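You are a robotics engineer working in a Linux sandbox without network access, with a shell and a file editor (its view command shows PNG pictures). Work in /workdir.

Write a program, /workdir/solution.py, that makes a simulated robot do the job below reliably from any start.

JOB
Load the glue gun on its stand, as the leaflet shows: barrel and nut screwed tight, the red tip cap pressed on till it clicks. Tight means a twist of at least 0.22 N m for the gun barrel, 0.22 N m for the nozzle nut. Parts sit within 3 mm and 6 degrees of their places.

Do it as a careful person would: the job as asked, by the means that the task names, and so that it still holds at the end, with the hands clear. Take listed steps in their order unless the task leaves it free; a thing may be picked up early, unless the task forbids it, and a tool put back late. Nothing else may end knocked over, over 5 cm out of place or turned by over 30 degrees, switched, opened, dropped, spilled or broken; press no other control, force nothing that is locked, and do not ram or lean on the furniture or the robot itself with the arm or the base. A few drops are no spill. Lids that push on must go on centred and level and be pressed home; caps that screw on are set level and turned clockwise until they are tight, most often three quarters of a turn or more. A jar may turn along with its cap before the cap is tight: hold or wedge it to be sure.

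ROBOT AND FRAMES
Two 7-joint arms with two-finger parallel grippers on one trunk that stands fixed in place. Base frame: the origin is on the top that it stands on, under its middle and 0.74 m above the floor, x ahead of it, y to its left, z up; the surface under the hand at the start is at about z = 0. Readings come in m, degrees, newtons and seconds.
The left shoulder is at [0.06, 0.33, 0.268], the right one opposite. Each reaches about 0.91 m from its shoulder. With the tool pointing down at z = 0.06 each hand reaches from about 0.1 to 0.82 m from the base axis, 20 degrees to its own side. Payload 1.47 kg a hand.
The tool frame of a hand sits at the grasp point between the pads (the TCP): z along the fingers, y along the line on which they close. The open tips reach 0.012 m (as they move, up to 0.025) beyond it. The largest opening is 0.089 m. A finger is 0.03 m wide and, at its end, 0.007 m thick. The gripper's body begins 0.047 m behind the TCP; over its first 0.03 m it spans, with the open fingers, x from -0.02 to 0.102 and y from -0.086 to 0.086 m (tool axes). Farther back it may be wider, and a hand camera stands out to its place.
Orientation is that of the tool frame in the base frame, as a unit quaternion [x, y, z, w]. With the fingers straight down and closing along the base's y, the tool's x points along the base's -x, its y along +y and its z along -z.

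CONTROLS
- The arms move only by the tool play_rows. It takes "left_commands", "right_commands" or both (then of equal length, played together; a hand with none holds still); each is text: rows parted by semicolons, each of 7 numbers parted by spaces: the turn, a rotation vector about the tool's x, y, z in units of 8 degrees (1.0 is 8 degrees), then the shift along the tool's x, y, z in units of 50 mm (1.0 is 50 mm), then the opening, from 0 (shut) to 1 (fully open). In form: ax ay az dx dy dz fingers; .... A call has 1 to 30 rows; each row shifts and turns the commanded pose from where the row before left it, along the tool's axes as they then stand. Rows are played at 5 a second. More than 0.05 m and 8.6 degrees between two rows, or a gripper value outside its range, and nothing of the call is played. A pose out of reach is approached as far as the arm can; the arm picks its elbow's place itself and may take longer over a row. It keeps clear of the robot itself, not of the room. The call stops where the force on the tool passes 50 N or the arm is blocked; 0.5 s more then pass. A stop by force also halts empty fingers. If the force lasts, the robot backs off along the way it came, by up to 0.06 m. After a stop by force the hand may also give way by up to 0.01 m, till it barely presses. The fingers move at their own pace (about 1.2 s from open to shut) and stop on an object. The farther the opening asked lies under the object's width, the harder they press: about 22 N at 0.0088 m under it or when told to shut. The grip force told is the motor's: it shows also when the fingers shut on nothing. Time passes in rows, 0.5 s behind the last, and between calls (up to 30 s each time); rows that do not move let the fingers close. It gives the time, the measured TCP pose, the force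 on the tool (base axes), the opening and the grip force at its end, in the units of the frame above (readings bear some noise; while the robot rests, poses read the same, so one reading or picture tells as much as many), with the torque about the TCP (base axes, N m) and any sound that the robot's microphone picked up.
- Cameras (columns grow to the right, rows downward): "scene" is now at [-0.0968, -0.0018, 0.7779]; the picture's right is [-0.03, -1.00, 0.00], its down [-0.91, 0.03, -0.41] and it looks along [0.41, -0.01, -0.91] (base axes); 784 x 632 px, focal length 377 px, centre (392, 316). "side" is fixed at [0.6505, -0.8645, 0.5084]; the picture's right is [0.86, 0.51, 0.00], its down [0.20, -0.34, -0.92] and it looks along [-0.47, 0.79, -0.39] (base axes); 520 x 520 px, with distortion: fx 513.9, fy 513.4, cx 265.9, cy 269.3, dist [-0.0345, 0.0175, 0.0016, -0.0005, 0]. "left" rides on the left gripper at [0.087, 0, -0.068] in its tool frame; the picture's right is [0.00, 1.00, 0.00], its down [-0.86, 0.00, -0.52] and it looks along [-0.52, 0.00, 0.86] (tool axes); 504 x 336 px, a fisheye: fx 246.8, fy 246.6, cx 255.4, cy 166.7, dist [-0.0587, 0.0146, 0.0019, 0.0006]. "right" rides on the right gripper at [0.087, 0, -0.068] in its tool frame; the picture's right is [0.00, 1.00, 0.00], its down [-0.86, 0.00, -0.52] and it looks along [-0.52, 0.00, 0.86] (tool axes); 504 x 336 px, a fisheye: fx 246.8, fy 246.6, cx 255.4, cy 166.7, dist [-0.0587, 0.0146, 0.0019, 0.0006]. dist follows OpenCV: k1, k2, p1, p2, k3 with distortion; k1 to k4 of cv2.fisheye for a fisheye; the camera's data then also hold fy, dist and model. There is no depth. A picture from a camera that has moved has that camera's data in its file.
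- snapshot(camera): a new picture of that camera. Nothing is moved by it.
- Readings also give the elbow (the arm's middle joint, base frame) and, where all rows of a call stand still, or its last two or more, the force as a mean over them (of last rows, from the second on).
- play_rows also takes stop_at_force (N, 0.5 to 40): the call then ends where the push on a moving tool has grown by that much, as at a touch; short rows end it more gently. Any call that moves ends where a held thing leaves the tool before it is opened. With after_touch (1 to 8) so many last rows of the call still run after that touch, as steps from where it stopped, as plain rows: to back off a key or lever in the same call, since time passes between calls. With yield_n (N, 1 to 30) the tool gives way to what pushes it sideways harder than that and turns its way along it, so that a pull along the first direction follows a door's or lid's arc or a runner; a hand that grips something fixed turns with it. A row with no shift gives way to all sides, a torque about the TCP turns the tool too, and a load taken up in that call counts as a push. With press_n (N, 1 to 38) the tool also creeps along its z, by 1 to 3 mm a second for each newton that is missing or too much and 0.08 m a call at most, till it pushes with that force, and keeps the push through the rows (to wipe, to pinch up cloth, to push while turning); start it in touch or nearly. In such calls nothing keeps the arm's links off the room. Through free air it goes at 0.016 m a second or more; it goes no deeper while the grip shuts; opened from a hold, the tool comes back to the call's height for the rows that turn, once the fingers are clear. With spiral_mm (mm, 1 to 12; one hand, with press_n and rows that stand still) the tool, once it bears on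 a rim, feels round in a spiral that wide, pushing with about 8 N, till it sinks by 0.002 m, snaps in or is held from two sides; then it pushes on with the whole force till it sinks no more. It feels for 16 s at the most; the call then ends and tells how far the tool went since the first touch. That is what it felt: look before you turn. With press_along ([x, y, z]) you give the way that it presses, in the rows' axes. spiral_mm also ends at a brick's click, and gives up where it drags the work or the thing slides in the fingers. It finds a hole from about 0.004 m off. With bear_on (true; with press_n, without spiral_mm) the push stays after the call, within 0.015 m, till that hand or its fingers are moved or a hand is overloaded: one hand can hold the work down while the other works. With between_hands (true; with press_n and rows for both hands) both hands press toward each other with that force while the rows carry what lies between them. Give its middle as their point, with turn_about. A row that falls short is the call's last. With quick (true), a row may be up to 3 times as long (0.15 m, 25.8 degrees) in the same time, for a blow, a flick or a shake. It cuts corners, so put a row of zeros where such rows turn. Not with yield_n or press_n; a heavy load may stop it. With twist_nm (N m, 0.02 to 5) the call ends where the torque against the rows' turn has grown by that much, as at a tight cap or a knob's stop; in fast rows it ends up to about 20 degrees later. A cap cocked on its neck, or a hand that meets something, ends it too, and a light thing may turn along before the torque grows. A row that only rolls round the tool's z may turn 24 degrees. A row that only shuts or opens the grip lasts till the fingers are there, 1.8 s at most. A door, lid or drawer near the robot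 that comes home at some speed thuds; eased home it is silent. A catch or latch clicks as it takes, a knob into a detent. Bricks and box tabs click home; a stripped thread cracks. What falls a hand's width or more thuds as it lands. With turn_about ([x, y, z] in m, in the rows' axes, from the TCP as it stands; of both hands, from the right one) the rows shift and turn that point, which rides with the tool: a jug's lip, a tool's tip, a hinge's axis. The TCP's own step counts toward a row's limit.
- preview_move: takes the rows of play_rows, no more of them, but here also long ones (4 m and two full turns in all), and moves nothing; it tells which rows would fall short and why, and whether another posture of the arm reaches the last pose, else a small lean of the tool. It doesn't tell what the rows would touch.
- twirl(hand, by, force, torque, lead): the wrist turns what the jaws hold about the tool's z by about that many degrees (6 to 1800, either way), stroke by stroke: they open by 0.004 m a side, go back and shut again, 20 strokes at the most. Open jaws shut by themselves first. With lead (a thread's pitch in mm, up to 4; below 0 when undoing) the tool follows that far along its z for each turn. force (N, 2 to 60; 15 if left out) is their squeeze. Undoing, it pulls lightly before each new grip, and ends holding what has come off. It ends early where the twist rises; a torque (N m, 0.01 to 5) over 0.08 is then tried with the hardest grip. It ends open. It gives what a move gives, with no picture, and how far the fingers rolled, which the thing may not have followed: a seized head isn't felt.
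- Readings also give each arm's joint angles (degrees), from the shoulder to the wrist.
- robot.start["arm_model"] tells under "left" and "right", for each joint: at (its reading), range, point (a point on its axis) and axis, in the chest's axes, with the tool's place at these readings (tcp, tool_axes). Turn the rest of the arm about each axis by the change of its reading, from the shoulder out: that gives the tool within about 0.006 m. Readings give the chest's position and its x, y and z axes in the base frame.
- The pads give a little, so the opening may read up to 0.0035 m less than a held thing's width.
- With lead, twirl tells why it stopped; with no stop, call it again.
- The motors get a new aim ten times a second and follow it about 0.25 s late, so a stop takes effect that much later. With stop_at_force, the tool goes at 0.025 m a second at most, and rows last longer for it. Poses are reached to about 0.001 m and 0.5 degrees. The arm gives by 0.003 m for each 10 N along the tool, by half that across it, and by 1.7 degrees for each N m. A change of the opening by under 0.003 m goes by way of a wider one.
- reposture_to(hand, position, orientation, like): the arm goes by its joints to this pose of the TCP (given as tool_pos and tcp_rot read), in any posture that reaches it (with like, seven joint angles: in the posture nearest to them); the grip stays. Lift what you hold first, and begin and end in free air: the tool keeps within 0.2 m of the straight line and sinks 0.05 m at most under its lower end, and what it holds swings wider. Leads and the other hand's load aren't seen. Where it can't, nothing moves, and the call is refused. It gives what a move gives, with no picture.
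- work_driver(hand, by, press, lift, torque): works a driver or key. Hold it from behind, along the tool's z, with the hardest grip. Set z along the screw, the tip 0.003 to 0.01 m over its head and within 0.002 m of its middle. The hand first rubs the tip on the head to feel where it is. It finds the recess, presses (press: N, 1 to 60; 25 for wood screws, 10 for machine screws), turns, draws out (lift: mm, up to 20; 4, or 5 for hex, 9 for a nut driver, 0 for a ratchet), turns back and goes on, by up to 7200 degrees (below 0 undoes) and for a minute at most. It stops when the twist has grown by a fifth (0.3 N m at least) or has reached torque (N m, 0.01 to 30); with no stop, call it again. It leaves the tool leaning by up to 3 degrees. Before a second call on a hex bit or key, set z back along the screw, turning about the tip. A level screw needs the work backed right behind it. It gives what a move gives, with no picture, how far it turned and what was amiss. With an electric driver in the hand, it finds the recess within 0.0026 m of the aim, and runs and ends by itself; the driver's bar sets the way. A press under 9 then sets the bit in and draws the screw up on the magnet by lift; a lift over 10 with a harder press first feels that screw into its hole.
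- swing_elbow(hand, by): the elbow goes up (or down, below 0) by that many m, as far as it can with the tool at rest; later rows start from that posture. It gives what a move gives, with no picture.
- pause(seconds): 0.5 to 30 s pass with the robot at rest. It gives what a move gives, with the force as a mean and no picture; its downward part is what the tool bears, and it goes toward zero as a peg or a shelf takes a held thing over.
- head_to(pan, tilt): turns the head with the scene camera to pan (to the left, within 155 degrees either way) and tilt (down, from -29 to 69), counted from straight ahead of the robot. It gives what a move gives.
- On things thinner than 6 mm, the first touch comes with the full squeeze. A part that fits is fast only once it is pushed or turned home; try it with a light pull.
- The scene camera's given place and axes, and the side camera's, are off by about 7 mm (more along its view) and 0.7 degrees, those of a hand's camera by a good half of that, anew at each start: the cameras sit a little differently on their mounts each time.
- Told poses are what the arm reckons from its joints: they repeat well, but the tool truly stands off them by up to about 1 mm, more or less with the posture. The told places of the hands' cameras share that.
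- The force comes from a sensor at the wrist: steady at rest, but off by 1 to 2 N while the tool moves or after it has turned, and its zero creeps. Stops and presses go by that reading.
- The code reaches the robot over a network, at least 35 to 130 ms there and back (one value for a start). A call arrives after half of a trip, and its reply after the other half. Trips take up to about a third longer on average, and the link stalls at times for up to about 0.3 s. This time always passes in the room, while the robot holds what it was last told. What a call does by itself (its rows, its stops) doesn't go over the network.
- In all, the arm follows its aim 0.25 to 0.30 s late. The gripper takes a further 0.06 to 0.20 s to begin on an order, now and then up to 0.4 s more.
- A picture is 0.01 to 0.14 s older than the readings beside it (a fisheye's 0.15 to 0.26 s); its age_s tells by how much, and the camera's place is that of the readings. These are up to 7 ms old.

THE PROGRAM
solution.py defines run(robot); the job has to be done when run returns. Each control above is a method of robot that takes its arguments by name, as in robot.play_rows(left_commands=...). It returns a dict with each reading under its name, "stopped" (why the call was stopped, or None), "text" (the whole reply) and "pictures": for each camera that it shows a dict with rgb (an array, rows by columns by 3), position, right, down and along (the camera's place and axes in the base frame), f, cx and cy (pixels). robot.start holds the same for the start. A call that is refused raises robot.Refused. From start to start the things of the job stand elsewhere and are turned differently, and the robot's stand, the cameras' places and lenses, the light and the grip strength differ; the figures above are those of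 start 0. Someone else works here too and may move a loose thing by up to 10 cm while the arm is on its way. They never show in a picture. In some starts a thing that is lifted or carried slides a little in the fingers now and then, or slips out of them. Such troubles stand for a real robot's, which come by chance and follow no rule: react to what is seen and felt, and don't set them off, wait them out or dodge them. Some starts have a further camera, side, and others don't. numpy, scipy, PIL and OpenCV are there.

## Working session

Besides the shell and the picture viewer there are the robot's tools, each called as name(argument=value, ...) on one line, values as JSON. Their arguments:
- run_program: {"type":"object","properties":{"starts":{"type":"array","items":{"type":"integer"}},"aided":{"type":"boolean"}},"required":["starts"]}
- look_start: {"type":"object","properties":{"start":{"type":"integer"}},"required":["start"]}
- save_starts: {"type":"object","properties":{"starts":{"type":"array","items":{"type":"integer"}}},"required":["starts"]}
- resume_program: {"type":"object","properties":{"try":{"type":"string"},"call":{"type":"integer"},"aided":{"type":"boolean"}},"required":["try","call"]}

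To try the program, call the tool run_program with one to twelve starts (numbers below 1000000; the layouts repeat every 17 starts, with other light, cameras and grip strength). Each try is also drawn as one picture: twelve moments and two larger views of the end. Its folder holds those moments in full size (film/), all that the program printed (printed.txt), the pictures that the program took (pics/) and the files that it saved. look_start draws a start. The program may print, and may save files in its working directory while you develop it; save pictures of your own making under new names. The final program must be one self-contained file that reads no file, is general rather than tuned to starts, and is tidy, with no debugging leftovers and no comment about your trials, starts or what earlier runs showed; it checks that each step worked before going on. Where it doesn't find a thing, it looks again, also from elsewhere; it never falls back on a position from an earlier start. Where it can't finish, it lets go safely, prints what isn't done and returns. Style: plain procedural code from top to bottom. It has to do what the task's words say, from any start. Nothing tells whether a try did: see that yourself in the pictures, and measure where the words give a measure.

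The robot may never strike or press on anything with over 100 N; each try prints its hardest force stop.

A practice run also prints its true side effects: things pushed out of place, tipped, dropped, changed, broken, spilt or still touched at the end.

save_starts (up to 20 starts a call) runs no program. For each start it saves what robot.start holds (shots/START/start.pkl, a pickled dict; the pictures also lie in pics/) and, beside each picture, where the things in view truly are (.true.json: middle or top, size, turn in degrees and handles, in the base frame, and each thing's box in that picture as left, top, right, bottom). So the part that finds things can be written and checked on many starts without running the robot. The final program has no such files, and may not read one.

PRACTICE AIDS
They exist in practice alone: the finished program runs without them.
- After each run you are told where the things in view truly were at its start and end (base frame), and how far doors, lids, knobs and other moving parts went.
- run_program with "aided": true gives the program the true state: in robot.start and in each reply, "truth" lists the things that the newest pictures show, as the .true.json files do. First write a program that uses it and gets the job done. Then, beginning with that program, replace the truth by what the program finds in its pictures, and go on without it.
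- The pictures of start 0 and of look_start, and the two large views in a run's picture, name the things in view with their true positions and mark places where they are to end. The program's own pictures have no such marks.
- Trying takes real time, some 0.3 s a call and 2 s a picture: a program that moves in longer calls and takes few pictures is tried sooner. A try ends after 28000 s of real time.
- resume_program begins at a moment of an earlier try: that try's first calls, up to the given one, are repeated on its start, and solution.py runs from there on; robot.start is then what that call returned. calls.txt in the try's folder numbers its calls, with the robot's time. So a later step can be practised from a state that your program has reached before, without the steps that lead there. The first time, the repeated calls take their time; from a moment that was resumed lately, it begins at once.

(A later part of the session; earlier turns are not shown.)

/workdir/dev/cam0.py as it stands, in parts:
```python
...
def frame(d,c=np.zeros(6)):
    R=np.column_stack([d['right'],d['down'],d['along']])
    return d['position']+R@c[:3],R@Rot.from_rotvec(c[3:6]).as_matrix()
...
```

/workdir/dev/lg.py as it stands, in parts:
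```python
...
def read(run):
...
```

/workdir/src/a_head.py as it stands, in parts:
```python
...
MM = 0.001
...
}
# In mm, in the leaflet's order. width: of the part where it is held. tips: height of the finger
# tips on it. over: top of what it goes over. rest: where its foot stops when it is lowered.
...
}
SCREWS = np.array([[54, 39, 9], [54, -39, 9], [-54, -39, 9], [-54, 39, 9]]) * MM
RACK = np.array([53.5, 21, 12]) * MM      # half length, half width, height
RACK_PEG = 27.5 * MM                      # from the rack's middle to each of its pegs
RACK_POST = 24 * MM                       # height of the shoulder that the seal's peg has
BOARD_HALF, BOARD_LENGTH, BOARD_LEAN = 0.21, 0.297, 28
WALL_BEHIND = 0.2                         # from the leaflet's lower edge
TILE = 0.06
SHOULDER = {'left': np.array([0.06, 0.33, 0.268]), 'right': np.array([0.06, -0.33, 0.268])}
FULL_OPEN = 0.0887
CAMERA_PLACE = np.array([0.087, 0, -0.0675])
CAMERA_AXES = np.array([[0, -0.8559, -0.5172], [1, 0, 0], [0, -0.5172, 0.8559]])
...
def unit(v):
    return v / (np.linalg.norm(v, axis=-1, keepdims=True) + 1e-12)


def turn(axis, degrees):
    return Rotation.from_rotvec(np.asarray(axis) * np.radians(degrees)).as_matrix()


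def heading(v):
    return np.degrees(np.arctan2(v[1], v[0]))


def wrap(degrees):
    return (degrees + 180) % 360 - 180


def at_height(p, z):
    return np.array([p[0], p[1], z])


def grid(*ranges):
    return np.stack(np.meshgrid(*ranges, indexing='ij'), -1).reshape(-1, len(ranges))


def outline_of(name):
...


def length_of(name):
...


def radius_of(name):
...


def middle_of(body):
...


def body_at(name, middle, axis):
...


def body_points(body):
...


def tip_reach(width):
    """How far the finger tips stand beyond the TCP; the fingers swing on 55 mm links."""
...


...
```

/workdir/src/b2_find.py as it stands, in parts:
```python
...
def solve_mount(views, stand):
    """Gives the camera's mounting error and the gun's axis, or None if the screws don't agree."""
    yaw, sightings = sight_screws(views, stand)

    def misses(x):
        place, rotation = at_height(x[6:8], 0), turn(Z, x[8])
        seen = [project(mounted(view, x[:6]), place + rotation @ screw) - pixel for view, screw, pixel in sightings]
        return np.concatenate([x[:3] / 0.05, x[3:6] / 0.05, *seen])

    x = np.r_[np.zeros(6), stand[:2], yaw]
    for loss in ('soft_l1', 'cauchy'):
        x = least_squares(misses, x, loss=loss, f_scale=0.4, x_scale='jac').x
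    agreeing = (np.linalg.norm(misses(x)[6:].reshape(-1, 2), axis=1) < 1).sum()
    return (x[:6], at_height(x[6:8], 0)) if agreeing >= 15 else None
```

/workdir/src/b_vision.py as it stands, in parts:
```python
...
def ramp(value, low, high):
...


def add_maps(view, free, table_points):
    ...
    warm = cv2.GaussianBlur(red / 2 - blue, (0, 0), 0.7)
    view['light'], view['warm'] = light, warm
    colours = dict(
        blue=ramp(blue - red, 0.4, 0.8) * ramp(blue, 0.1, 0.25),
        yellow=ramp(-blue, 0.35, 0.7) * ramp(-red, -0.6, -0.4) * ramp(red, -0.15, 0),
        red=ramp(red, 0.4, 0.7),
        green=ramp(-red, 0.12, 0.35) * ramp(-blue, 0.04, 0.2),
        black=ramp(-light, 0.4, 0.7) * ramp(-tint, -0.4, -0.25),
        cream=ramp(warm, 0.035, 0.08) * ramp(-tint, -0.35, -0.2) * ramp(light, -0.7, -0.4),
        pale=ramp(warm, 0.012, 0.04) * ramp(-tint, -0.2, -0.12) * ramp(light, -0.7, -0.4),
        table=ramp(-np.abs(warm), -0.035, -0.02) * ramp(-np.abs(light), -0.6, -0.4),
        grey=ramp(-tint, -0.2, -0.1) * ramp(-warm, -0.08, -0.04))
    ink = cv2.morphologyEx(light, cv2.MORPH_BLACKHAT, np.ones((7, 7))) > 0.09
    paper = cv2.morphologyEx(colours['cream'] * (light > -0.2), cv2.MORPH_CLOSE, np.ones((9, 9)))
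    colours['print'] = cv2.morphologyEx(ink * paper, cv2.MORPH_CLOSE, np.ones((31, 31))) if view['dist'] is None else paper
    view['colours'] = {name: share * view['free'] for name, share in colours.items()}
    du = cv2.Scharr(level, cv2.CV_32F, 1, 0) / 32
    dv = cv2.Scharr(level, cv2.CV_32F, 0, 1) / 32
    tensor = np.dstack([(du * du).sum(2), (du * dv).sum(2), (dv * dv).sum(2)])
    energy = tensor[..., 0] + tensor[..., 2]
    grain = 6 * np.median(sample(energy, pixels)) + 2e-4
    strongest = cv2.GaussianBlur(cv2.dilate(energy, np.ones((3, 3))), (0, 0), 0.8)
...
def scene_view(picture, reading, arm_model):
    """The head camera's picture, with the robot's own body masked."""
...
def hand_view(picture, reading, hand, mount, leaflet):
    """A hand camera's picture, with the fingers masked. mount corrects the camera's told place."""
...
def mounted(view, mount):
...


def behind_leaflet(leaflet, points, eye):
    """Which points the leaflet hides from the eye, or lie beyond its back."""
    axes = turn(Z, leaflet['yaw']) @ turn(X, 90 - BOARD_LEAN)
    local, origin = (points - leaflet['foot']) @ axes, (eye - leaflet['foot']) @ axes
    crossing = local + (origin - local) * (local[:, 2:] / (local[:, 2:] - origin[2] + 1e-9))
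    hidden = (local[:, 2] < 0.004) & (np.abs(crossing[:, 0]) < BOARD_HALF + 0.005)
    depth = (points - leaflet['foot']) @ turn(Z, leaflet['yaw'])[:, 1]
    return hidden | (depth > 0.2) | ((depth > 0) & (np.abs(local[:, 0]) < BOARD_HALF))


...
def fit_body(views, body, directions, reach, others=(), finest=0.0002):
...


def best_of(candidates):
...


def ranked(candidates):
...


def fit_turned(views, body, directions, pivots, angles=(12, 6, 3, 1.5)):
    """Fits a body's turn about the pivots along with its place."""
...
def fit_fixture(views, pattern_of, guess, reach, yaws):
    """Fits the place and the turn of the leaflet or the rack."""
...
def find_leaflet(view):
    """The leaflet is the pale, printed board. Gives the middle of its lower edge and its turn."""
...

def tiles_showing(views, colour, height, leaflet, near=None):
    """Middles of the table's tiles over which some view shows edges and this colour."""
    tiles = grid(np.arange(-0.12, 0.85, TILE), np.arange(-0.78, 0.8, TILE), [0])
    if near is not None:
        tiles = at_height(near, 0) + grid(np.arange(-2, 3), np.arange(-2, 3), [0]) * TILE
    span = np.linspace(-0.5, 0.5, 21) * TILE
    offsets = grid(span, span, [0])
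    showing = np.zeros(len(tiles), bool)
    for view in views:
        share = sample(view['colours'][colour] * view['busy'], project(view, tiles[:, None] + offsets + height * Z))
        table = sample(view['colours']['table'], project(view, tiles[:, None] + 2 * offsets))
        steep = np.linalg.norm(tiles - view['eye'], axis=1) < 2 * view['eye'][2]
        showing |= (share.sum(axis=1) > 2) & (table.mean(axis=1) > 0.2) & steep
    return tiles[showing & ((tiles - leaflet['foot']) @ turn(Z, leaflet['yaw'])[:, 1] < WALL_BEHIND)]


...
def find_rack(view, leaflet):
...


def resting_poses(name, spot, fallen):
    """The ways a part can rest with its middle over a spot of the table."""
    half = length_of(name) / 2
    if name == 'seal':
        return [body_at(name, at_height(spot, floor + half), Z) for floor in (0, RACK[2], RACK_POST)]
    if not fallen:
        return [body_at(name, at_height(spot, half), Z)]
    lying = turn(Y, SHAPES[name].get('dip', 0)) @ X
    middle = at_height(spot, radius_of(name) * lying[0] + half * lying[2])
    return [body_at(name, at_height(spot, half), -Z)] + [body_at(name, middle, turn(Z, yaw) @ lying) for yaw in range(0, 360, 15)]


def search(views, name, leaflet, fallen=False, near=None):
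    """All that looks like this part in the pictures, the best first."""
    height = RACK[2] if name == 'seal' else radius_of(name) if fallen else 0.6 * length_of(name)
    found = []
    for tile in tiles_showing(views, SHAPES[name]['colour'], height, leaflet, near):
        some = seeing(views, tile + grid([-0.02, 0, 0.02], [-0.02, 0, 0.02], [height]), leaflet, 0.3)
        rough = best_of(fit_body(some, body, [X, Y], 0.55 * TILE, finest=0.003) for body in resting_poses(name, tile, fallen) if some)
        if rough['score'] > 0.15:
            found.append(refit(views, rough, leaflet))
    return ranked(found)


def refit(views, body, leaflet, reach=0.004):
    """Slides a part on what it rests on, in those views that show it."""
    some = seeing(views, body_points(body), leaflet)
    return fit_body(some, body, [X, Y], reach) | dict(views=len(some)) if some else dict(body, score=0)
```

View /tmp/m.png

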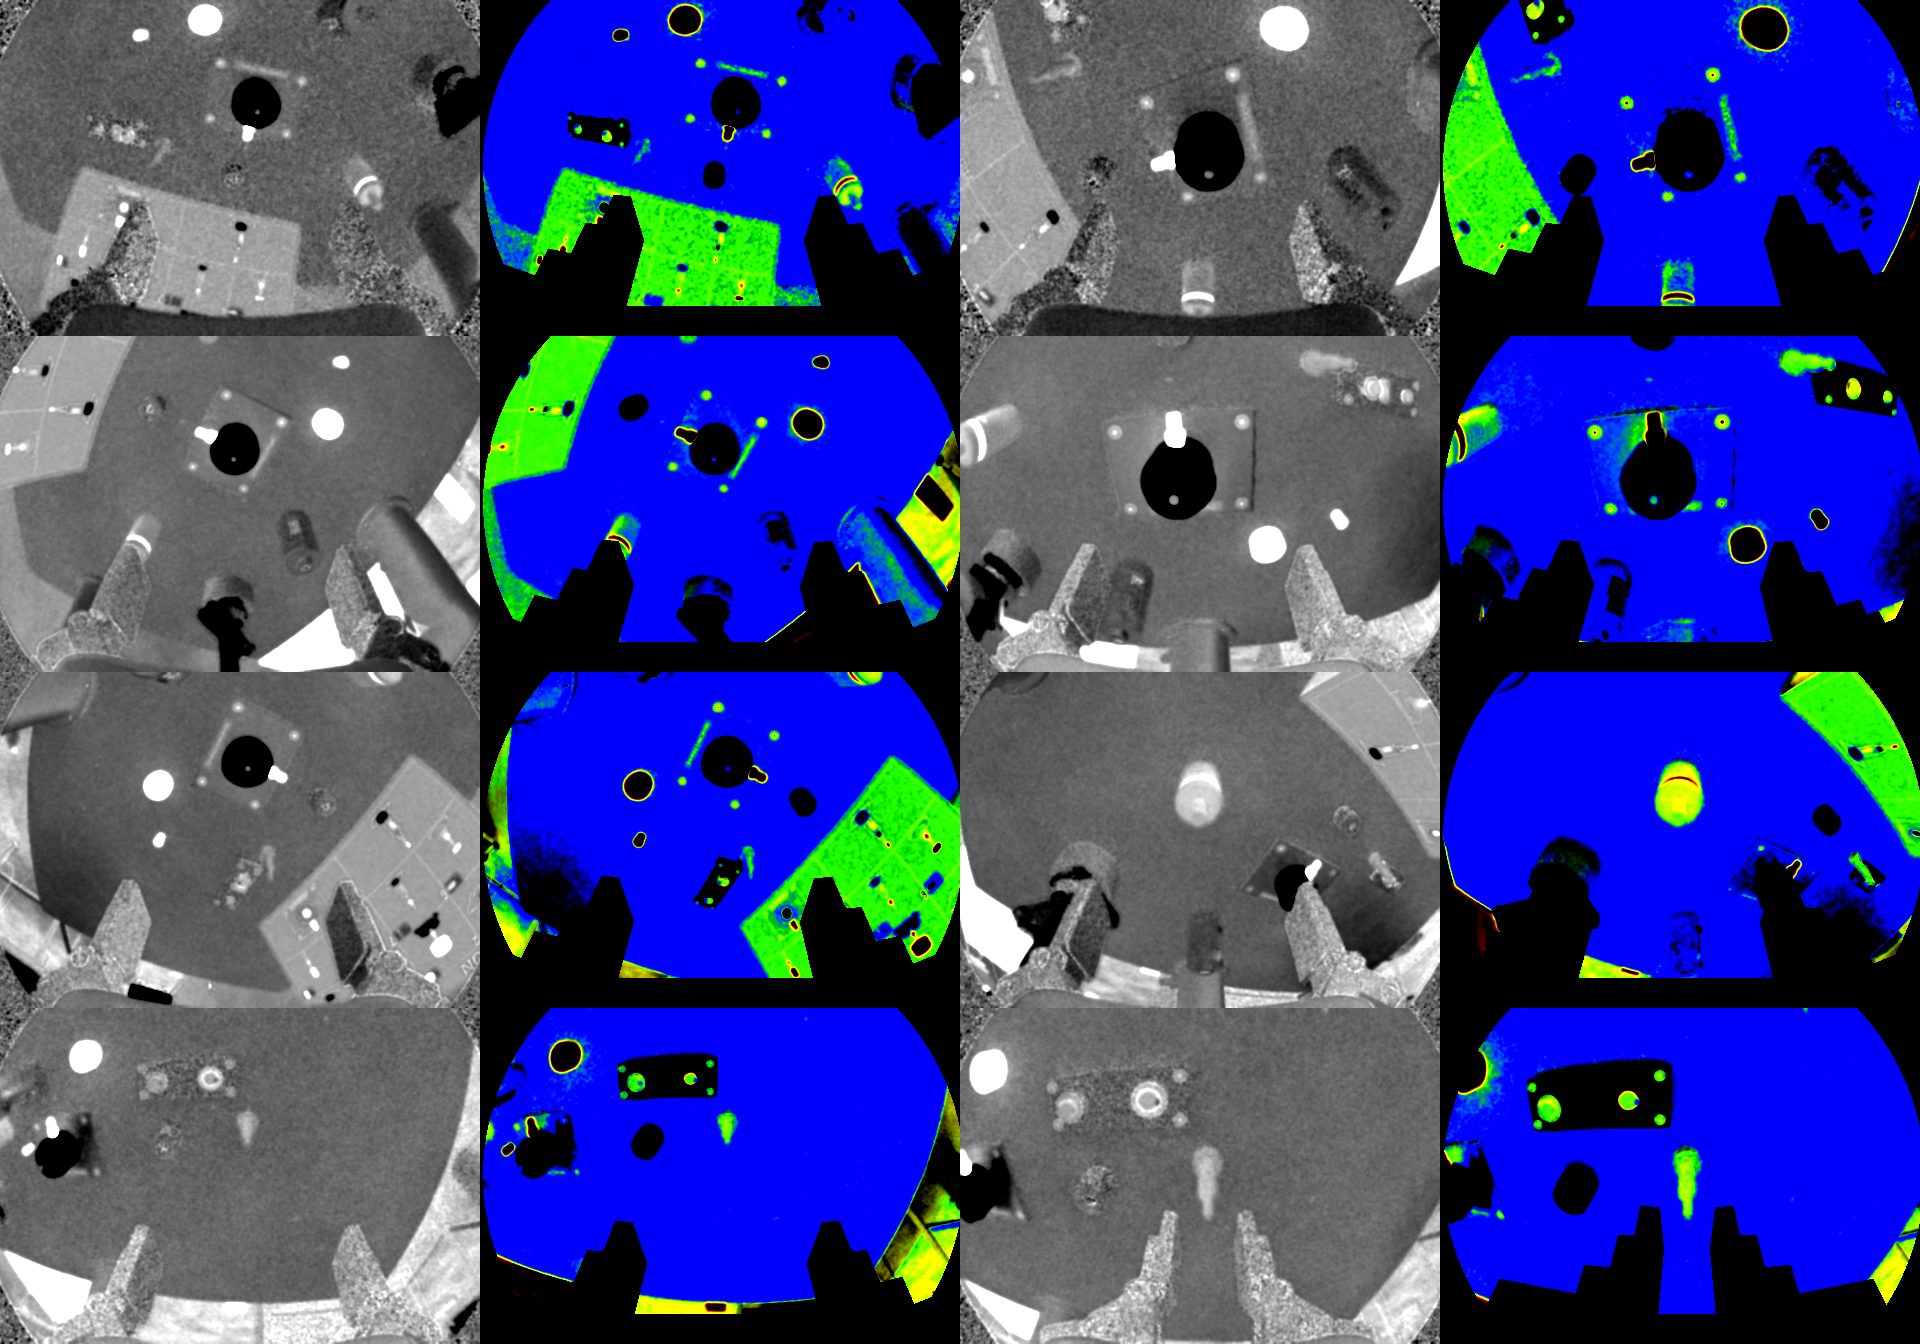

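```bash
cd /workdir && cp -r src src_old1 && python3 - <<'EOF'
s=open('src/b_vision.py').read()
s=s.replace("cream=ramp(warm, 0.035, 0.08)","cream=ramp(warm, 0.025, 0.065)").replace("pale=ramp(warm, 0.012, 0.04)","pale=ramp(warm, 0.01, 0.035)")
s=s.replace("colours['cream'] * (light > -0.2)","colours['cream'] ** 2 * (light > -0.2)")
s=s.replace("(depth > 0.2)","(depth > WALL_BEHIND)").replace(" | dict(views=len(some))","")
s=s.replace("""    if name == 'seal':
        return [body_at(name, at_height(spot, floor + half), Z) for floor in (0, RACK[2], RACK_POST)]
""","""    if name == 'seal':
        leaning = [body_at(name, at_height(spot, RACK[2] + 0.008), turn(Z, yaw) @ turn(Y, 30) @ Z) for yaw in range(0, 360, 45)]
        return [body_at(name, at_height(spot, floor + half), Z) for floor in (0, RACK[2], RACK_POST)] + leaning
""")
open('src/b_vision.py','w').write(s)
s=open('src/b2_find.py').read()
s=s.replace("Gives the camera's mounting error and the gun's axis, or None","Gives the camera's mounting error and the stand's pose, or None").replace("(x[:6], at_height(x[6:8], 0)) if","(x[:6], dict(foot=at_height(x[6:8], 0), yaw=x[8])) if")
open('src/b2_find.py','w').write(s)
s=open('src/a_head.py').read()
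a=s.index("# In mm, in the leaflet's order"); b=s.index("SCREWS =")
s=s[:a]+'''# In mm, in the leaflet's order. width, hold: of the part, and from where to where it can be held.
# tips: height of the finger tips on it. over: top of what it goes over. rest: where its foot stops
# when it is lowered. seat: where its foot ends.
STEPS = {
    'disc': dict(width=34, hold=(0, 17), tips=3, over=64, rest=52, seat=52),
    'cartridge': dict(width=39.5, hold=(0, 73), tips=46, over=70, rest=52, seat=52),
    'barrel': dict(width=51.5, hold=(20, 89), tips=60, over=154, rest=47.5, seat=41),
    'seal': dict(width=21, hold=(0, 6), tips=1, over=154, rest=141, seat=141),
    'nozzle': dict(width=12.2, hold=(11, 46), tips=18, over=154, rest=147, seat=147),
    'nut': dict(width=34, hold=(0, 28), tips=6, over=215, rest=140.5, seat=132),
    'cap': dict(width=13.6, hold=(0, 19), tips=3, over=215, rest=203, seat=203),
}
SCREWED = ('barrel', 'nut')
TIGHT = 0.3                               # N m
THREAD_LEAD = 2                           # mm
SURE = 0.55                               # the score from which a part counts as seen
'''+s[b:]
open('src/a_head.py','w').write(s)
EOF
cat > src/c_motion.py <<'EOF'


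# ---------------------------------------------------------------- keeping clear

def finger_points(width):
    """Points on the fingers in the tool frame."""
    half, tip, across = width / 2, tip_reach(width), np.linspace(-PAD_HALF, PAD_HALF, 5)
    return np.vstack([grid(across, [half, half + 0.008, -half, -half - 0.008], [tip, tip - 0.01]),
                      grid(across, [half, half + 0.016, -half, -half - 0.016], [tip - 0.02, tip - 0.04])])


def housing_points(width):
    """Points on the knuckles, the wrist and the camera in the tool frame."""
    out = width / 2 + np.array([0.025, 0.043])
    ring = unit(grid([-1, 0, 1], [-1, 0, 1], [0]))
    wrist = [(0.03, 0.047), (0.045, 0.1), (0.055, 0.16), (0.06, 0.22), (0.06, 0.29)]
    return np.vstack([grid([-0.018, 0, 0.018], [*out, *-out], [tip_reach(width) - 0.05, -0.06, -0.09]),
                      *[ring * radius - back * Z for radius, back in wrist],
                      grid([0.075, 0.09, 0.108], [-0.022, 0, 0.022], [-0.058, -0.1]),
                      grid([0.055], [0], [-0.09]), grid([-0.057], [-0.028, 0, 0.028], [-0.075, -0.12])])


def gun_axis(job):
    """The foot of the gun's axis as the working arm reckons it."""
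    return job['stand by'].get(job['hand'], job['stand'])['foot']


def seated(job, name):
    return dict(name=name, foot=at_height(gun_axis(job), STEPS[name]['seat'] * MM), axis=Z)


def block(place, top, radius=0, yaw=0, half=(0, 0)):
    """An obstacle that stands on the table: a box, grown sideways by a radius."""
    return [place[0], place[1], np.cos(np.radians(yaw)), np.sin(np.radians(yaw)), *half, radius, top]


def block_of(body):
    half = np.linalg.norm(body['axis'][:2]) * length_of(body['name']) / 2
    return block(middle_of(body), body_points(body)[:, 2].max(), radius_of(body['name']), heading(body['axis']), (half, 0))


def robot_blocks():
    columns = [block(shoulder, top, radius) for shoulder in SHOULDER.values() for top, radius in ((0.02, 0.065), (0.36, 0.055))]
    return [block([0, 0], 0.11, 0.056), block([-0.025, 0], 1, 0.035), *columns]


def obstacles(job, skip=None):
    """Everything on the table but the leaflet and the part to skip."""
    stand, yaw = job['stand']['foot'], job['stand']['yaw']
    blocks = [block(stand, 0.009, 0, yaw, (0.065, 0.05)), block(stand, 0.032, 0, yaw, (0.007, 0.056)), block(stand, 0.052, 0.028),
              block(stand, 0.064, 0.005), block(job['rack']['foot'], RACK[2], 0, job['rack']['yaw'], RACK[:2])]
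    blocks += [block(job['rack']['foot'] + turn(Z, job['rack']['yaw']) @ X * along, 0.029, 0.0095) for along in (RACK_PEG, -RACK_PEG)]
    blocks += [block(stand, STEPS[name]['seat'] * MM + height, radius) for name in job['fitted'] for radius, height in outline_of(name)[1:]]
    blocks += [block_of(body) for name, body in job['loose'].items() if name != skip]
    return np.array(robot_blocks() + blocks)


def gaps(points, blocks):
    """The distance of each point from each block; below zero inside it."""
    x, y, cosine, sine, half_length, half_width, radius, top = np.transpose(blocks)
    dx, dy = points[:, :1] - x, points[:, 1:2] - y
    along, across = np.abs(dx * cosine + dy * sine) - half_length, np.abs(dy * cosine - dx * sine) - half_width
    beside = np.hypot(np.maximum(along, 0), np.maximum(across, 0)) + np.minimum(np.maximum(along, across), 0) - radius
    return np.maximum(beside, points[:, 2:] - top)


def clearance(job, points, blocks):
    """The least distance of the points from the blocks, the leaflet and the wall behind it."""
    across, depth, up = ((points - job['leaflet']['foot']) @ turn(Z, job['leaflet']['yaw'])).T
    lean = np.radians(BOARD_LEAN)
    from_board = np.max([up * np.sin(lean) - depth * np.cos(lean), np.abs(across) - BOARD_HALF,
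                         up - BOARD_LENGTH * np.cos(lean)], axis=0)
    return min(gaps(points, blocks).min(), from_board.min(), WALL_BEHIND - depth.max())


# ---------------------------------------------------------------- moving

def command(job, control, **arguments):
    reply = job['now'] = getattr(job['robot'], control)(**arguments)
    job['heard'] += str(reply.get('heard', ''))
    return reply


def tool_axes(yaw, pitch=0):
    """Fingers down, the hand's camera looking along yaw; pitch leans the fingers that way."""
    return turn(Z, yaw) @ turn(Y, 180 - pitch)


def yaw_and_pitch(axes):
    yaw = heading(axes[:, 1]) - 90
    ahead = turn(Z, yaw)[:, 0]
    return yaw, np.degrees(np.arctan2(axes[:, 2] @ ahead, -axes[2, 2]))


def easy_yaw(hand, place):
    """The yaw that leaves the wrist in the middle of its range; roll is counted from it."""
    return heading(SHOULDER[hand] - place)


def from_shoulder(hand, place):
    return np.linalg.norm((place - SHOULDER[hand])[:2])


def within_reach(hand, place, nearest, farthest):
    """The spot of the table nearest to a place that lies so far from the hand's shoulder."""
    shoulder = at_height(SHOULDER[hand], 0)
    return shoulder + unit(at_height(place, 0) - shoulder) * np.clip(from_shoulder(hand, place), nearest, farthest)


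def measured_pose(job):
    now, hand = job['now'], job['hand']
    return np.array(now[hand + '_tool_pos']), Rotation.from_quat(now[hand + '_tcp_rot']).as_matrix()


def measured_width(job):
    return job['now'][job['hand'] + '_gripper_width']


def rows_through(job, poses, longest=0.045, widest=8.4):
    (place, axes), rows = job['aim'], []
    for next_place, next_axes in poses:
        rotation = Rotation.from_matrix(axes.T @ next_axes).as_rotvec(degrees=True)
        count = int(max(np.linalg.norm(next_place - place) / longest, np.linalg.norm(rotation) / widest)) + 1
        for i in range(count):
            current = axes @ Rotation.from_rotvec(rotation * i / count, degrees=True).as_matrix()
            shift = current.T @ (next_place - place) / count
            rows.append(' '.join('%.6f' % v for v in [*rotation / count / 8, *shift / 0.05, min(job['opening'] / FULL_OPEN, 1)]))
        place, axes = next_place, next_axes
    return rows


def move(job, poses, **options):
    """Takes the working hand through the poses. Gives whether it ran them to their end."""
    rows = rows_through(job, poses)
    for first in range(0, len(rows), 30):
        commands = {job['hand'] + '_commands': '; '.join(rows[first:first + 30])}
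        if command(job, 'play_rows', **commands, **options)['stopped']:
            break
    place, axes = measured_pose(job)
    off = Rotation.from_matrix(axes.T @ poses[-1][1]).magnitude()
    arrived = not job['now']['stopped'] and np.linalg.norm(place - poses[-1][0]) < 0.005 and off < 0.03
    job['aim'] = poses[-1] if arrived and 'press_n' not in options else (place, axes)
    return arrived


def set_opening(job, width):
    job['opening'] = width
    move(job, [job['aim']])


def move_to_height(job, height, step=0.04, **options):
    """Straight up or down, ending at rest."""
    place, axes = job['aim']
    heights = np.linspace(place[2], height, int(abs(height - place[2]) / step) + 2)[1:]
    return move(job, [(at_height(place, z), axes) for z in [*heights, height]], **options)


def clear_height(job, poses, lowest, margin):
    """The TCP's least height at which the hand and its load clear everything over these table poses."""
    width = max(job['opening'], measured_width(job))
    points = np.vstack([finger_points(width), housing_points(width)] + [body_points(body) for body in [job['held']] if body])
    swept = np.vstack([points @ axes.T + at_height(place, 0) for place, axes in poses])
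    height, blocks = max(lowest, margin - swept[:, 2].min()), obstacles(job)
    while height < 0.38 and clearance(job, swept + height * Z, blocks) < 0.02:
        height += 0.01
    return height


def route(job, place, axes):
    """Poses that lead up, across and down to a pose, high enough for any part that was moved into the way."""
    hand, (start, start_axes) = job['hand'], job['aim']
    (yaw0, pitch0), (yaw1, pitch1) = yaw_and_pitch(start_axes), yaw_and_pitch(axes)
    wrist = job['now'][hand + '_joint angles'][6] * (1 if hand == 'left' else -1)
    roll0 = wrist + wrap(yaw0 - easy_yaw(hand, start) - wrist)
    roll1 = wrap(yaw1 - easy_yaw(hand, place))
    nearest = min(0.25, from_shoulder(hand, start), from_shoulder(hand, place))
    level = []
    for spot, (roll, pitch) in zip(np.linspace(start, place, 9), np.linspace((roll0, pitch0), (roll1, pitch1), 9)):
        spot = within_reach(hand, spot, nearest, 1)
        level.append((spot, tool_axes(easy_yaw(hand, spot) + roll, pitch)))
    elsewhere = job['fitted'] + [body['name'] for body in [job['held']] if body]
    tallest = max([length_of(name) for name in STEPS if name not in elsewhere], default=0)
    height = clear_height(job, level, max(start[2], place[2]), tallest + 0.02)
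    return [(spot + height * Z, frame) for spot, frame in level] + [(place, axes)]


def reachable(job, poses):
    rows = '; '.join(rows_through(job, poses, longest=1, widest=170))
    return 'would fall short' not in job['robot'].preview_move(**{job['hand'] + '_commands': rows})['text']


def travel(job, place, axes):
    """Goes to a pose and comes to rest there."""
    return move(job, route(job, place, axes) + [(place, axes)])


def reposture(job, place, roll):
    """Takes the arm by its joints to a pose with the fingers down and the elbow up."""
    hand = job['hand']
    sign = 1 if hand == 'right' else -1
    axes = tool_axes(easy_yaw(hand, place) + roll)
    like = [sign * heading(place - SHOULDER[hand]), -20, 0, 120, 0, 80, -sign * roll]
    command(job, 'reposture_to', hand=hand, position=[float(v) for v in place], like=[float(v) for v in like],
            orientation=[float(v) for v in Rotation.from_matrix(axes).as_quat()])
    job['aim'] = measured_pose(job)


def park(job):
    """Folds the working arm above its own shoulder, out of the way and out of the head's view."""
    if job['hand']:
        if job['aim'][0][2] < 0.34:
            move_to_height(job, 0.35)
        reposture(job, at_height(SHOULDER[job['hand']], 0.55) + 0.18 * X, -90 if job['hand'] == 'left' else 90)
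        job['hand'] = None


def select_hand(job, hand):
    job['hand'] = hand
    job['aim'], job['opening'] = measured_pose(job), FULL_OPEN


def work_with(job, hand):
    """Brings this hand over the stand; only one arm is out at a time."""
    if job['hand'] != hand:
        park(job)
        select_hand(job, hand)
        reposture(job, at_height(within_reach(hand, job['stand']['foot'], 0.28, 0.45), 0.36), 0)


def option(job, hand, place, axes, widths, blocks, cost=0):
    """A pose for a hand, with a cost for being cramped, twisted or at the end of its reach."""
    fingers = np.vstack([finger_points(width) for width in widths]) @ axes.T + place
    housing = housing_points(max(widths)) @ axes.T + place
    room = min(clearance(job, fingers, blocks), clearance(job, housing, blocks) - 0.005, housing[:, 2].min() - 0.003)
    reach = from_shoulder(hand, place - 0.25 * axes[:, 2])
    yaw, pitch = yaw_and_pitch(axes)
    cost += 0.03 / max(room, 0.001) + 3000 * max(0.001 - room, 0) + 100 * max(0.19 - reach, 0, reach - 0.63)
    cost += (wrap(yaw - easy_yaw(hand, place)) / 110) ** 4 + (pitch / 60) ** 2
    return dict(hand=hand, place=np.round(place, 3), axes=axes, cost=cost, room=room)


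def choose(job, options):
    """Gives the cheapest option that the arm can follow, and brings out the hand for it."""
    options = [candidate for candidate in options if candidate['room'] > -0.003]
    for _ in range(40 if options else 0):
        best = min(options, key=lambda candidate: candidate['cost'] + 6 * (candidate['hand'] != job['hand']))
        opening = job['opening']
        work_with(job, best['hand'])
        job['opening'] = opening
        if reachable(job, route(job, best['place'], best['axes'])):
            return best
        for other in options:
            if other['hand'] == best['hand']:
                apart = np.linalg.norm(other['axes'] - best['axes']) + 10 * np.linalg.norm(other['place'] - best['place'])
                other['cost'] += 20 * np.exp(-3 * apart) + 1.5 * (other['axes'][:, 2] @ best['axes'][:, 2] > 0.99)
    raise RuntimeError('neither hand gets there')


def look(job):
    hand = job['hand']
    picture = job['robot'].snapshot(camera=hand)['pictures'][hand]
    return hand_view(picture, job['now'], hand, job['mount'].get(hand, np.zeros(6)), job['leaflet'])


def look_from_above(job, place, roll, height=0.2):
    hand = job['hand']
    spot = within_reach(hand, place, 0.21, 0.6)
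    axes = tool_axes(easy_yaw(hand, spot) + roll)
    job['opening'] = FULL_OPEN
    travel(job, at_height(spot, clear_height(job, [(spot, axes)], height, 0)), axes)
    return look(job)


def look_from_head(job):
    picture = job['robot'].snapshot(camera='scene')['pictures']['scene']
    view = scene_view(picture, job['now'], job['robot'].start['arm_model'])
    return dict(view, eye=view['eye'] + job['head error'])
EOF
cat > src/d_main.py <<'EOF'


# ---------------------------------------------------------------- finding the parts

def find_fixtures(job):
    """Finds the leaflet, the stand and the rack from the head, which turns if it has to."""
    for pan in (None, 0, -35, 35):
        if pan is not None:
            command(job, 'head_to', pan=pan, tilt=60)
        view = look_from_head(job)
        leaflet = find_leaflet(view)
        stand, rack = best_of(search([view], 'stand', leaflet)), find_rack(view, leaflet)
        if leaflet['score'] > 0.4 and min(stand['score'], rack['score']) > SURE:
            job.update(leaflet=leaflet, stand=dict(foot=stand['foot'], yaw=leaflet['yaw']), rack=rack)
            return view
    raise RuntimeError('the stand, the rack and the leaflet are not all in sight')


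def calibrate(job, hand):
    """Looks at the stand from all round to learn how this hand's camera sits. Gives these views."""
    work_with(job, hand)
    views = []
    for extra in (0, -25, 25):
        for roll, height in ((-60, 0.25), (-90, 0.14), (0, 0.14), (90, 0.14), (120, 0.25)):
            views.append(look_from_above(job, job['stand']['foot'], roll + extra, height))
        solved = solve_mount(views, job['stand']['foot'])
        if solved:
            job['mount'][hand], job['stand by'][hand] = solved
            return [mounted(view, job['mount'][hand]) for view in views]
    raise RuntimeError("the stand's screws can't be made out")


def survey(job):
    """Parks the arms, calibrates both hand cameras and finds where everything stands."""
    for hand in SHOULDER:
        select_hand(job, hand)
        park(job)
    overview = find_fixtures(job)
    views = []
    for hand in sorted(SHOULDER, key=lambda hand: -from_shoulder(hand, job['stand']['foot'])):
        views += calibrate(job, hand)
    job['head error'] = gun_axis(job) - job['stand']['foot']
    job['stand'] = job['stand by'][job['hand']]
    overview['eye'] = overview['eye'] + job['head error']
    for thing, pattern_of in (('leaflet', leaflet_pattern), ('rack', rack_pattern)):
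        guess = dict(job[thing], foot=job[thing]['foot'] + job['head error'])
        job[thing] = fit_fixture(views, pattern_of, guess, 0.02, np.arange(-2, 2.1, 0.5))
    for name in ('disc', 'cap', 'nut', 'seal', 'cartridge', 'barrel', 'nozzle'):
        guesses = plausible(job, search([overview], name, job['leaflet']))[:5]
        best = best_of(refit(views, guess, job['leaflet'], 0.015) for guess in guesses)
        if best['score'] > SURE:
            job['loose'][name] = best
    for name in STEPS:
        if name not in job['loose']:
            locate(job, name, overview)


def plausible(job, bodies):
    """Leaves out those that would sit inside something else."""
    return [body for body in bodies if body['name'] == 'seal' or clearance(
        job, (body_points(body) + middle_of(body)) / 2 * [1, 1, 0.6], obstacles(job, body['name'])) > -0.004]


def settle(job, views, body):
    """Fits a part closely: flat on the table if the views allow it, else raised or leaning."""
    flat = fit_turned(views, body, [X, Y], [Z] if abs(body['axis'][2]) < 0.5 else [], (6, 3, 1.5))
    raised = fit_body(views, flat, [X, Y, Z], 0.01)
    leaning = fit_turned(views, raised, [X, Y, Z], [X, Y], (12, 12, 6, 3))
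    raised['score'] -= 0 if body['name'] == 'seal' else 0.12
    leaning['score'] -= 0.06 if body['name'] == 'seal' else 0.2
    return best_of([flat, raised, leaning])


def inspect(job, name, place):
    """Looks at a place from two sides. Notes the part and gives True if it is anywhere near."""
    if not job['hand'] or from_shoulder(job['hand'], place) > 0.68:
        work_with(job, min(SHOULDER, key=lambda hand: from_shoulder(hand, place)))
    views = [look_from_above(job, place, roll, 0.16) for roll in (-70, 70)]
    found = best_of(plausible(job, search(views, name, job['leaflet'], near=place)))
    if name != 'seal':
        near, tiles = (middle_of(found), 0) if found['score'] > 0.75 else (place, 2)
        found = best_of([found] + plausible(job, search(views, name, job['leaflet'], True, near, tiles)))
    if found['score'] > 0.25:
        found = settle(job, views, found)
    if found['score'] > SURE:
        job['loose'][name] = found
        keep_track(job, views, name)
    return found['score'] > SURE


def locate(job, name, overview=None):
    """Finds a part wherever it is: first from the head, then by sweeping the table with the hands."""
    job['loose'].pop(name, None)
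    if overview is None:
        park(job)
        overview = look_from_head(job)
    guesses = ranked(plausible(job, [body for fallen in (False, True) for body in search([overview], name, job['leaflet'], fallen)]))
    sweep = job['leaflet']['foot'] + grid(np.linspace(-0.4, 0.4, 5), [-0.1, -0.3, -0.48], [0]) @ turn(Z, job['leaflet']['yaw']).T
    sweep = sorted(sweep[sweep[:, 0] > 0.12], key=lambda place: np.linalg.norm(place - job['stand']['foot']))
    behind_columns = [at_height(shoulder, 0) * [1, 1.2, 1] + 0.22 * X for shoulder in SHOULDER.values()]
    behind_column = min(behind_columns, key=lambda place: np.linalg.norm(place - job['stand']['foot']))
    visited = []
    for place in [middle_of(guess) for guess in guesses[:4] if middle_of(guess)[0] > 0.05] + [behind_column] + sweep:
        if all(np.linalg.norm((place - other)[:2]) > 0.08 for other in visited):
            visited.append(place)
            if inspect(job, name, place):
                return
    raise RuntimeError('the %s is nowhere to be seen' % name)


def keep_track(job, views, skip):
    """Notes the new place of any other part that has been moved."""
    for name, body in job['loose'].items():
        if name != skip and np.linalg.norm((body['foot'] - views[0]['tcp'])[:2]) < 0.3:
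            if refit(views, body, job['leaflet'])['score'] < SURE:
                found = best_of(plausible(job, search(views, name, job['leaflet'], near=body['foot'])))
                if found['score'] > SURE + 0.05:
                    job['loose'][name] = found


# ---------------------------------------------------------------- taking a part

def in_tool_frame(job, body):
    place, axes = measured_pose(job)
    return dict(body, foot=(body['foot'] - place) @ axes, axis=body['axis'] @ axes)


def held_body(job):
    place, axes = measured_pose(job)
    return dict(job['held'], foot=place + axes @ job['held']['foot'], axis=axes @ job['held']['axis'])


def skew_of(axis):
    """The pitch of the tool at which an axis, given in the tool frame, stands upright."""
    return np.degrees(np.arctan2(-axis[0], -axis[2]))


def grip_on(body, axes, aside):
    """The TCP at which the pads hold enough of the part, above what it rests on and short of its foot."""
    step = STEPS[body['name']]
    tip, axis, up = tip_reach(step['width'] * MM), body['axis'] @ axes, Z @ axes
    shifts = grid(np.arange(-24, 25), [0], np.arange(-24, 25)) * MM
    tips = step['tips'] * MM * axis + aside * X + shifts
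    line = np.outer(np.arange(*step['hold']) + 0.5, axis * MM) - tips[:, None]
    contact = ((np.abs(line[..., 0]) < PAD_HALF - MM) & (line[..., 2] < 0) & (line[..., 2] > -0.035)).sum(axis=1)
    lowest = body['foot'][2] + tips @ up - PAD_HALF * abs(up[0]) - body_points(body)[:, 2].min()
    beyond = np.maximum((step['hold'][0] + 1) * MM - tips @ axis + PAD_HALF * abs(axis[0]), 0) / MM * (body['axis'][2] > -0.5)
    lacking = np.maximum(1 - contact / min(12, 0.6 * step['hold'][1]), 0)
    cost = 20 * lacking ** 2 + 0.2 * beyond ** 2 + 20 * np.linalg.norm(shifts, axis=1) + 1000 * (lowest < 0.0009)
    return body['foot'] + axes @ (tips[cost.argmin()] - tip * Z), cost.min()


def grasp_options(job, body):
    """Ways to close the fingers across the part's axis; one that needs a second grip costs more."""
    name, middle = body['name'], middle_of(body)
    widths = STEPS[name]['width'] * MM + np.array([0, 2 * PLAY])
    blocks = obstacles(job, name)
    blocks = blocks[gaps(at_height(middle, 0)[None], blocks)[0] > -0.003]
    options = []
    for hand in SHOULDER:
        if abs(body['axis'][2]) > 0.97:
            yaws = easy_yaw(hand, middle) + np.arange(-150, 151, 10)
        else:
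            yaws = heading(body['axis']) + np.array([0, 180])
        pitches = (0, -12, 12, -25, 25) if body['axis'][2] > 0.5 else range(-65, 40, 5)
        for pitch, aside, yaw in itertools.product(pitches, (0, -0.007, 0.007), yaws):
            axes = tool_axes(yaw, pitch)
            skew = skew_of(body['axis'] @ axes)
            later = next_pitch(name, body['axis'] @ axes)
            if -66 < later < 41 and (body['axis'][2] > -0.5 or abs(later - pitch) > 60):
                place, cost = grip_on(body, axes, aside)
                cost += 8 * (abs(skew) > 3 or (aside != 0 and name in SCREWED)) + 1.5 * (aside != 0) + max(later - 30, 0) / 5
                options.append(option(job, hand, place, axes, widths, blocks, cost + (later / 60) ** 2))
    return options


def next_pitch(name, axis):
    """The pitch at which a held part is put down: upright, or on its side if it is upside down."""
    skew = skew_of(axis)
    if name == 'seal':
        return 0 if abs(skew) < 50 else np.sign(skew) * 30
    return skew if abs(skew) < 80 else skew - 90 * np.sign(skew)


def holding(job, name):
    return abs(measured_width(job) - STEPS[name]['width'] * MM) < 0.004


def take(job, name):
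    """Takes a loose part. Gives False if it wasn't where it was last seen or the grip missed it."""
    body, job['opening'] = job['loose'][name], FULL_OPEN
    grasp = choose(job, grasp_options(job, body))
    roll = wrap(yaw_and_pitch(grasp['axes'])[0] - easy_yaw(job['hand'], grasp['place']))
    views = [look_from_above(job, middle_of(body), roll)]
    keep_track(job, views, name)
    body = refit(views, body, job['leaflet'])
    if body['score'] < SURE - 0.1:
        return False
    if name == 'seal':
        body = settle(job, [look_from_above(job, middle_of(body), side, 0.07) for side in (-80, 80)], body)
    job['loose'][name] = body
    grasp = choose(job, grasp_options(job, body))
    job['opening'] = STEPS[name]['width'] * MM + 2 * PLAY
    tips = (finger_points(job['opening']) @ grasp['axes'].T)[:, 2].min()
    if not travel(job, at_height(grasp['place'], body_points(body)[:, 2].max() + 0.012 - tips), grasp['axes']):
        return False
    close = refit([look(job)], body, job['leaflet'])
    if close['score'] < SURE - 0.1:
        return False
    place = np.round(grasp['place'] + close['foot'] - body['foot'], 3)
    move(job, [(at_height(place, job['aim'][0][2]), grasp['axes'])])
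    move_to_height(job, place[2], stop_at_force=5)
    if job['aim'][0][2] < place[2] + 0.002:
        set_opening(job, 0)
        if holding(job, name):
            held = in_tool_frame(job, close)
            job['held'] = body_at(name, middle_of(held) * [1, 0, 1], unit(held['axis'] * [1, 0, 1]))
            del job['loose'][name]
            return True
    let_go(job, name)
    return False


def check_hold(job):
    """Looks how the part sits in the fingers now. Gives False if it is gone."""
    if not holding(job, job['held']['name']):
        return False
    views, expected = [look(job)], held_body(job)
    across, closing, along = measured_pose(job)[1].T
    steady = fit_body(views, expected, [across, closing], 0.001)
    slid = fit_turned(views, fit_body(views, steady, [across, along], 0.015), [across, along], [closing], (12, 8, 4, 2))
    seen = slid if slid['score'] > steady['score'] + 0.12 else dict(steady, foot=(steady['foot'] + expected['foot']) / 2)
    held = in_tool_frame(job, seen)
    job['held'] = dict(held, foot=held['foot'] * [1, 0, 1])
    return True


def square(held):
    """Whether a part sits in the fingers well enough to go onto the gun."""
    return abs(skew_of(held['axis'])) < 3 and abs(held['foot'][0]) < (0.002 if held['name'] in SCREWED else 0.012)


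def let_go(job, name):
    """Opens the fingers and lifts them off the part."""
    set_opening(job, max(measured_width(job), STEPS[name]['width'] * MM) + 2 * PLAY)
    job['held'] = None
    move_to_height(job, job['aim'][0][2] + length_of(name) - STEPS[name]['tips'] * MM + 0.015, 0.02)


def put_down(job):
    """Sets the held part on a free spot of the table, as nearly upright as the wrist allows. Gives the spot."""
    held, hand = job['held'], job['hand']
    name, pitch = held['name'], next_pitch(held['name'], held['axis'])
    widths, blocks = [STEPS[name]['width'] * MM + 2 * PLAY], obstacles(job)
    options = []
    for spot in gun_axis(job) + grid(np.linspace(-0.2, 0.2, 11), np.linspace(-0.2, 0.2, 11), [0]):
        room = clearance(job, spot[None], blocks * [1, 1, 1, 1, 1, 1, 1, 100]) - radius_of(name)
        if room > 0.015 and 0.22 < from_shoulder(hand, spot) < 0.58:
            for roll in range(-150, 151, 30):
                axes = tool_axes(easy_yaw(hand, spot) + roll, pitch)
                lowest = (np.vstack([body_points(held), finger_points(measured_width(job))]) @ axes.T)[:, 2].min()
                options.append(option(job, hand, at_height(spot - axes @ middle_of(held), -lowest), axes, widths, blocks, 0.15 / room))
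    down = choose(job, options)
    if travel(job, down['place'] + 0.025 * Z, down['axes']):
        move_to_height(job, down['place'][2] - 0.006, 0.0015, stop_at_force=3)
    spot = middle_of(held_body(job))
    let_go(job, name)
    return spot


# ---------------------------------------------------------------- putting a part on the gun

def over_gun(job, foot_height, axes):
    """The TCP that puts the held part's foot on the gun's axis."""
    return np.round(at_height(gun_axis(job), foot_height) - axes @ job['held']['foot'], 3)


def bring_to_gun(job):
    """Carries the held part to just over the gun. Gives False if it was lost on the way."""
    hand, step = job['hand'], STEPS[job['held']['name']]
    blocks = obstacles(job)
    blocks = blocks[gaps(gun_axis(job)[None], blocks)[0] > 0]
    options = []
    for roll in range(-120, 121, 15):
        axes = tool_axes(easy_yaw(hand, gun_axis(job)) + roll)
        options.append(option(job, hand, over_gun(job, step['seat'] * MM, axes), axes,
                              [step['width'] * MM + 2 * PLAY], blocks, abs(roll) / 100))
    axes = choose(job, options)['axes']
    return travel(job, over_gun(job, step['over'] * MM + 0.02, axes), axes) and check_hold(job)


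def press(job, force, rows, **options):
    move(job, [job['aim']] * rows, press_n=force, **options)


def lower_home(job):
    """Lowers the held part till it bears, feeling for the way in if it catches. Gives whether it is down."""
    name, axes = job['held']['name'], job['aim'][1]
    over, rest = STEPS[name]['over'] * MM, STEPS[name]['rest'] * MM
    entry, home = over_gun(job, over + 0.004, axes), over_gun(job, rest, axes)
    move(job, [(at_height(entry, job['aim'][0][2]), axes), (entry, axes)], stop_at_force=4)
    if not job['now']['stopped']:
        move_to_height(job, home[2] - 0.003, 0.002 if over - rest < 0.03 else 0.004, stop_at_force=8)
    for options in (dict(), dict(spiral_mm=4)):
        if held_body(job)['foot'][2] > rest + 0.002 and holding(job, name):
            press(job, 15, 10, **options)
    return held_body(job)['foot'][2] < rest + 0.002


def screw_tight(job, name):
    """Turns the part clockwise till the twist is reached. Gives whether it was."""
    for _ in range(4):
        reply = command(job, 'twirl', hand=job['hand'], by=900, force=20, torque=TIGHT, lead=THREAD_LEAD)
        job['aim'] = measured_pose(job)
        if reply['stopped']:
            return 'torque asked' in reply['stopped']
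    return False


def height_on_gun(job, name):
    """Looks at the gun. Gives how far the part sits over its seat, or None if it isn't on the gun."""
    guess = dict(seated(job, name), foot=seated(job, name)['foot'] + 0.008 * Z)
    found = fit_body([look(job)], guess, [Z, measured_pose(job)[1][:, 1]], 0.012)
    off = found['foot'] - seated(job, name)['foot']
    return off[2] if found['score'] > 0.3 and np.linalg.norm(off[:2]) < 0.003 else None


def mount_part(job):
    """Seats the held part, screws or clicks it home, lets go and checks it. Gives whether all is well."""
    name, job['heard'] = job['held']['name'], ''
    fast = lower_home(job)
    if not fast and holding(job, name):
        move_to_height(job, over_gun(job, STEPS[name]['over'] * MM + 0.02, job['aim'][1])[2], 0.01)
        return False
    if name in SCREWED:
        fast = fast and screw_tight(job, name)
    if name == 'cap':
        if 'snap' not in job['heard']:
            press(job, 25, 10)
        fast = 'snap' in job['heard']
    let_go(job, name)
    height = height_on_gun(job, name)
    return fast and height is not None and abs(height) < 0.003


def do_step(job, name):
    for _ in range(8):
        place = middle_of(job['loose'][name])
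        if take(job, name):
            if square(job['held']) and bring_to_gun(job) and square(job['held']) and mount_part(job):
                job['fitted'].append(name)
                return
            if job['held'] and holding(job, name):
                place = put_down(job)
            else:
                place, job['held'] = measured_pose(job)[0], None
        job['loose'].pop(name, None)
        if not inspect(job, name, place):
            locate(job, name)
    raise RuntimeError("the %s won't go on" % name)


def run(robot):
    job = {'robot': robot, 'now': robot.start, 'heard': '', 'hand': None, 'held': None, 'head error': np.zeros(3),
           'mount': {}, 'stand by': {}, 'loose': {}, 'fitted': []}
    try:
        survey(job)
        for name in STEPS:
            do_step(job, name)
        print('The glue gun is loaded.')
    except (RuntimeError, robot.Refused) as trouble:
        print('Stopped: %s. Not done: %s.' % (trouble, ', '.join(name for name in STEPS if name not in job['fitted'])))
    if job['held']:
        put_down(job)
    park(job)
EOF
python3 - <<'EOF'
s=open('/workdir/src/b_vision.py').read()
s=s.replace("def tiles_showing(views, colour, height, leaflet, near=None):","def tiles_showing(views, colour, height, leaflet, near=None, rings=2):")
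s=s.replace("grid(np.arange(-2, 3), np.arange(-2, 3), [0]) * TILE","grid(np.arange(-rings, rings + 1), np.arange(-rings, rings + 1), [0]) * TILE")
s=s.replace("fallen=False, near=None):","fallen=False, near=None, rings=2):").replace("height, leaflet, near):","height, leaflet, near, rings):")
open('/workdir/src/b_vision.py','w').write(s)
s=open('/workdir/src/a_head.py').read()
s=s.replace("FULL_OPEN = 0.0887\n","FULL_OPEN, PAD_HALF = 0.0887, 0.015\nPLAY = 0.007                              # between an open finger and its part\n")
open('/workdir/src/a_head.py','w').write(s)
EOF
cat > dev/logger.py <<'EOF'


import pickle as _pickle, time as _time
_run = run
_NM={'disc':'pusher disc','cartridge':'short glue cartridge','barrel':'gun barrel','seal':'neck seal','nozzle':'bead nozzle','nut':'nozzle nut','cap':'tip cap'}
_T=open('trace.txt','w')
def _p(*a): print(*a,file=_T,flush=True)
def _s(x):
    if isinstance(x,dict):
        if 'robot' in x: return ''
        if 'rgb' in x: return 'view'
        if 'cost' in x: return '<%s %s roll %.0f pitch %.0f cost %.1f room %.0f>'%(x['hand'],_s(x['place']),wrap(yaw_and_pitch(x['axes'])[0]-easy_yaw(x['hand'],x['place'])),yaw_and_pitch(x['axes'])[1],x['cost'],x['room']*1000)
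        return '{'+' '.join(('' if k in('name','foot') else k+':')+_s(v) for k,v in x.items() if not(k=='axis' and v[2]>.99999))+'}'
    if isinstance(x,np.ndarray): return '['+' '.join('%.1f'%(v*1000) for v in x.ravel())+']'
    if isinstance(x,(list,tuple)): return '('+','.join(_s(v) for v in x[:2])+('..%d'%len(x) if len(x)>2 else '')+')'
    if isinstance(x,(float,np.floating)): return '%.4g'%x
    return str(x)
class _Log:
    def __init__(s, robot):
        s._r = robot; s.start = robot.start; s.Refused = robot.Refused; s._f = open('log.pkl', 'wb'); s.n = 0; s.t=0
        s._put('start', {}, robot.start)
    def _put(s, n, k, r):
        r = dict(r); r['pictures'] = {c: dict(p, rgb=cv2.imencode('.png', p['rgb'])[1]) for c, p in r.get('pictures', {}).items()}
        if _G.get('job'): r['job']={a:b for a,b in _G['job'].items() if a not in('robot','now')}
        _pickle.dump((n, k, r), s._f); s._f.flush()
    def __getattr__(s, n):
        def call(**k):
            r = getattr(s._r, n)(**k); s._put(n, k, r); s.n += 1; s.t=r.get('time',s.t)
            h=_G['job']['hand']
            if n=='preview_move' and 'short' in r['text']: _p('    #%d'%s.n,r['text'][:170])
            if n=='snapshot': _p('    #%d picture'%s.n,k['camera'])
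            if h and (r.get('stopped') or r.get('heard') or n=='twirl' or 'press_n' in k or 'stop_at_force' in k): _p('    #%d t=%.0f'%(s.n,s.t),n,{a:b for a,b in k.items() if 'comm' not in a},_s(np.array(r[h+'_tool_pos'])),'F',r[h+'_wrist_force'],'w',r[h+'_gripper_width'],r[h+'_grasp_force'],str(r['stopped'])[:90],'HEARD '+str(r['heard']) if 'heard' in r else '',r.get('fingers rolled',''))
            return r
        return call
_G={}
def _wrap(n):
    f=globals()[n]
    def g(*a,**k):
        if isinstance(a[0],dict) and 'robot' in a[0]: _G['job']=a[0]
        t0=_time.process_time(); r=f(*a,**k); L=_G['log']; job=_G['job']
        if n!='select_hand':
            _p('#%d t=%.0f'%(L.n,L.t),n,' '.join(_s(x) for x in a if not isinstance(x,list)),'->',_s(r),'| held '+_s(job['held']) if n in('take','check_hold') else _s(job['loose'].get(a[1])) if n=='inspect' else '\n'.join(['']+[_s(job[q]) for q in('leaflet','rack','stand by','mount')]+[_s(b) for b in job['loose'].values()]) if n=='survey' else '','cpu %.0f'%(_time.process_time()-t0))
        return r
    globals()[n]=g
for _n in 'select_hand survey settle inspect locate choose take check_hold put_down lower_home screw_tight height_on_gun do_step'.split(): _wrap(_n)
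def run(robot):
    _G['log']=_Log(robot)
    _run(_G['log'])
EOF
cat > build.sh <<'EOF'
cd /workdir; cat src/a_head.py src/b_vision.py src/b2_find.py src/c_motion.py src/d_main.py "$@" > solution.py; python3 -m py_compile solution.py; wc -l solution.py
EOF
sh build.sh dev/logger.py
```

```text
1224 solution.py
```

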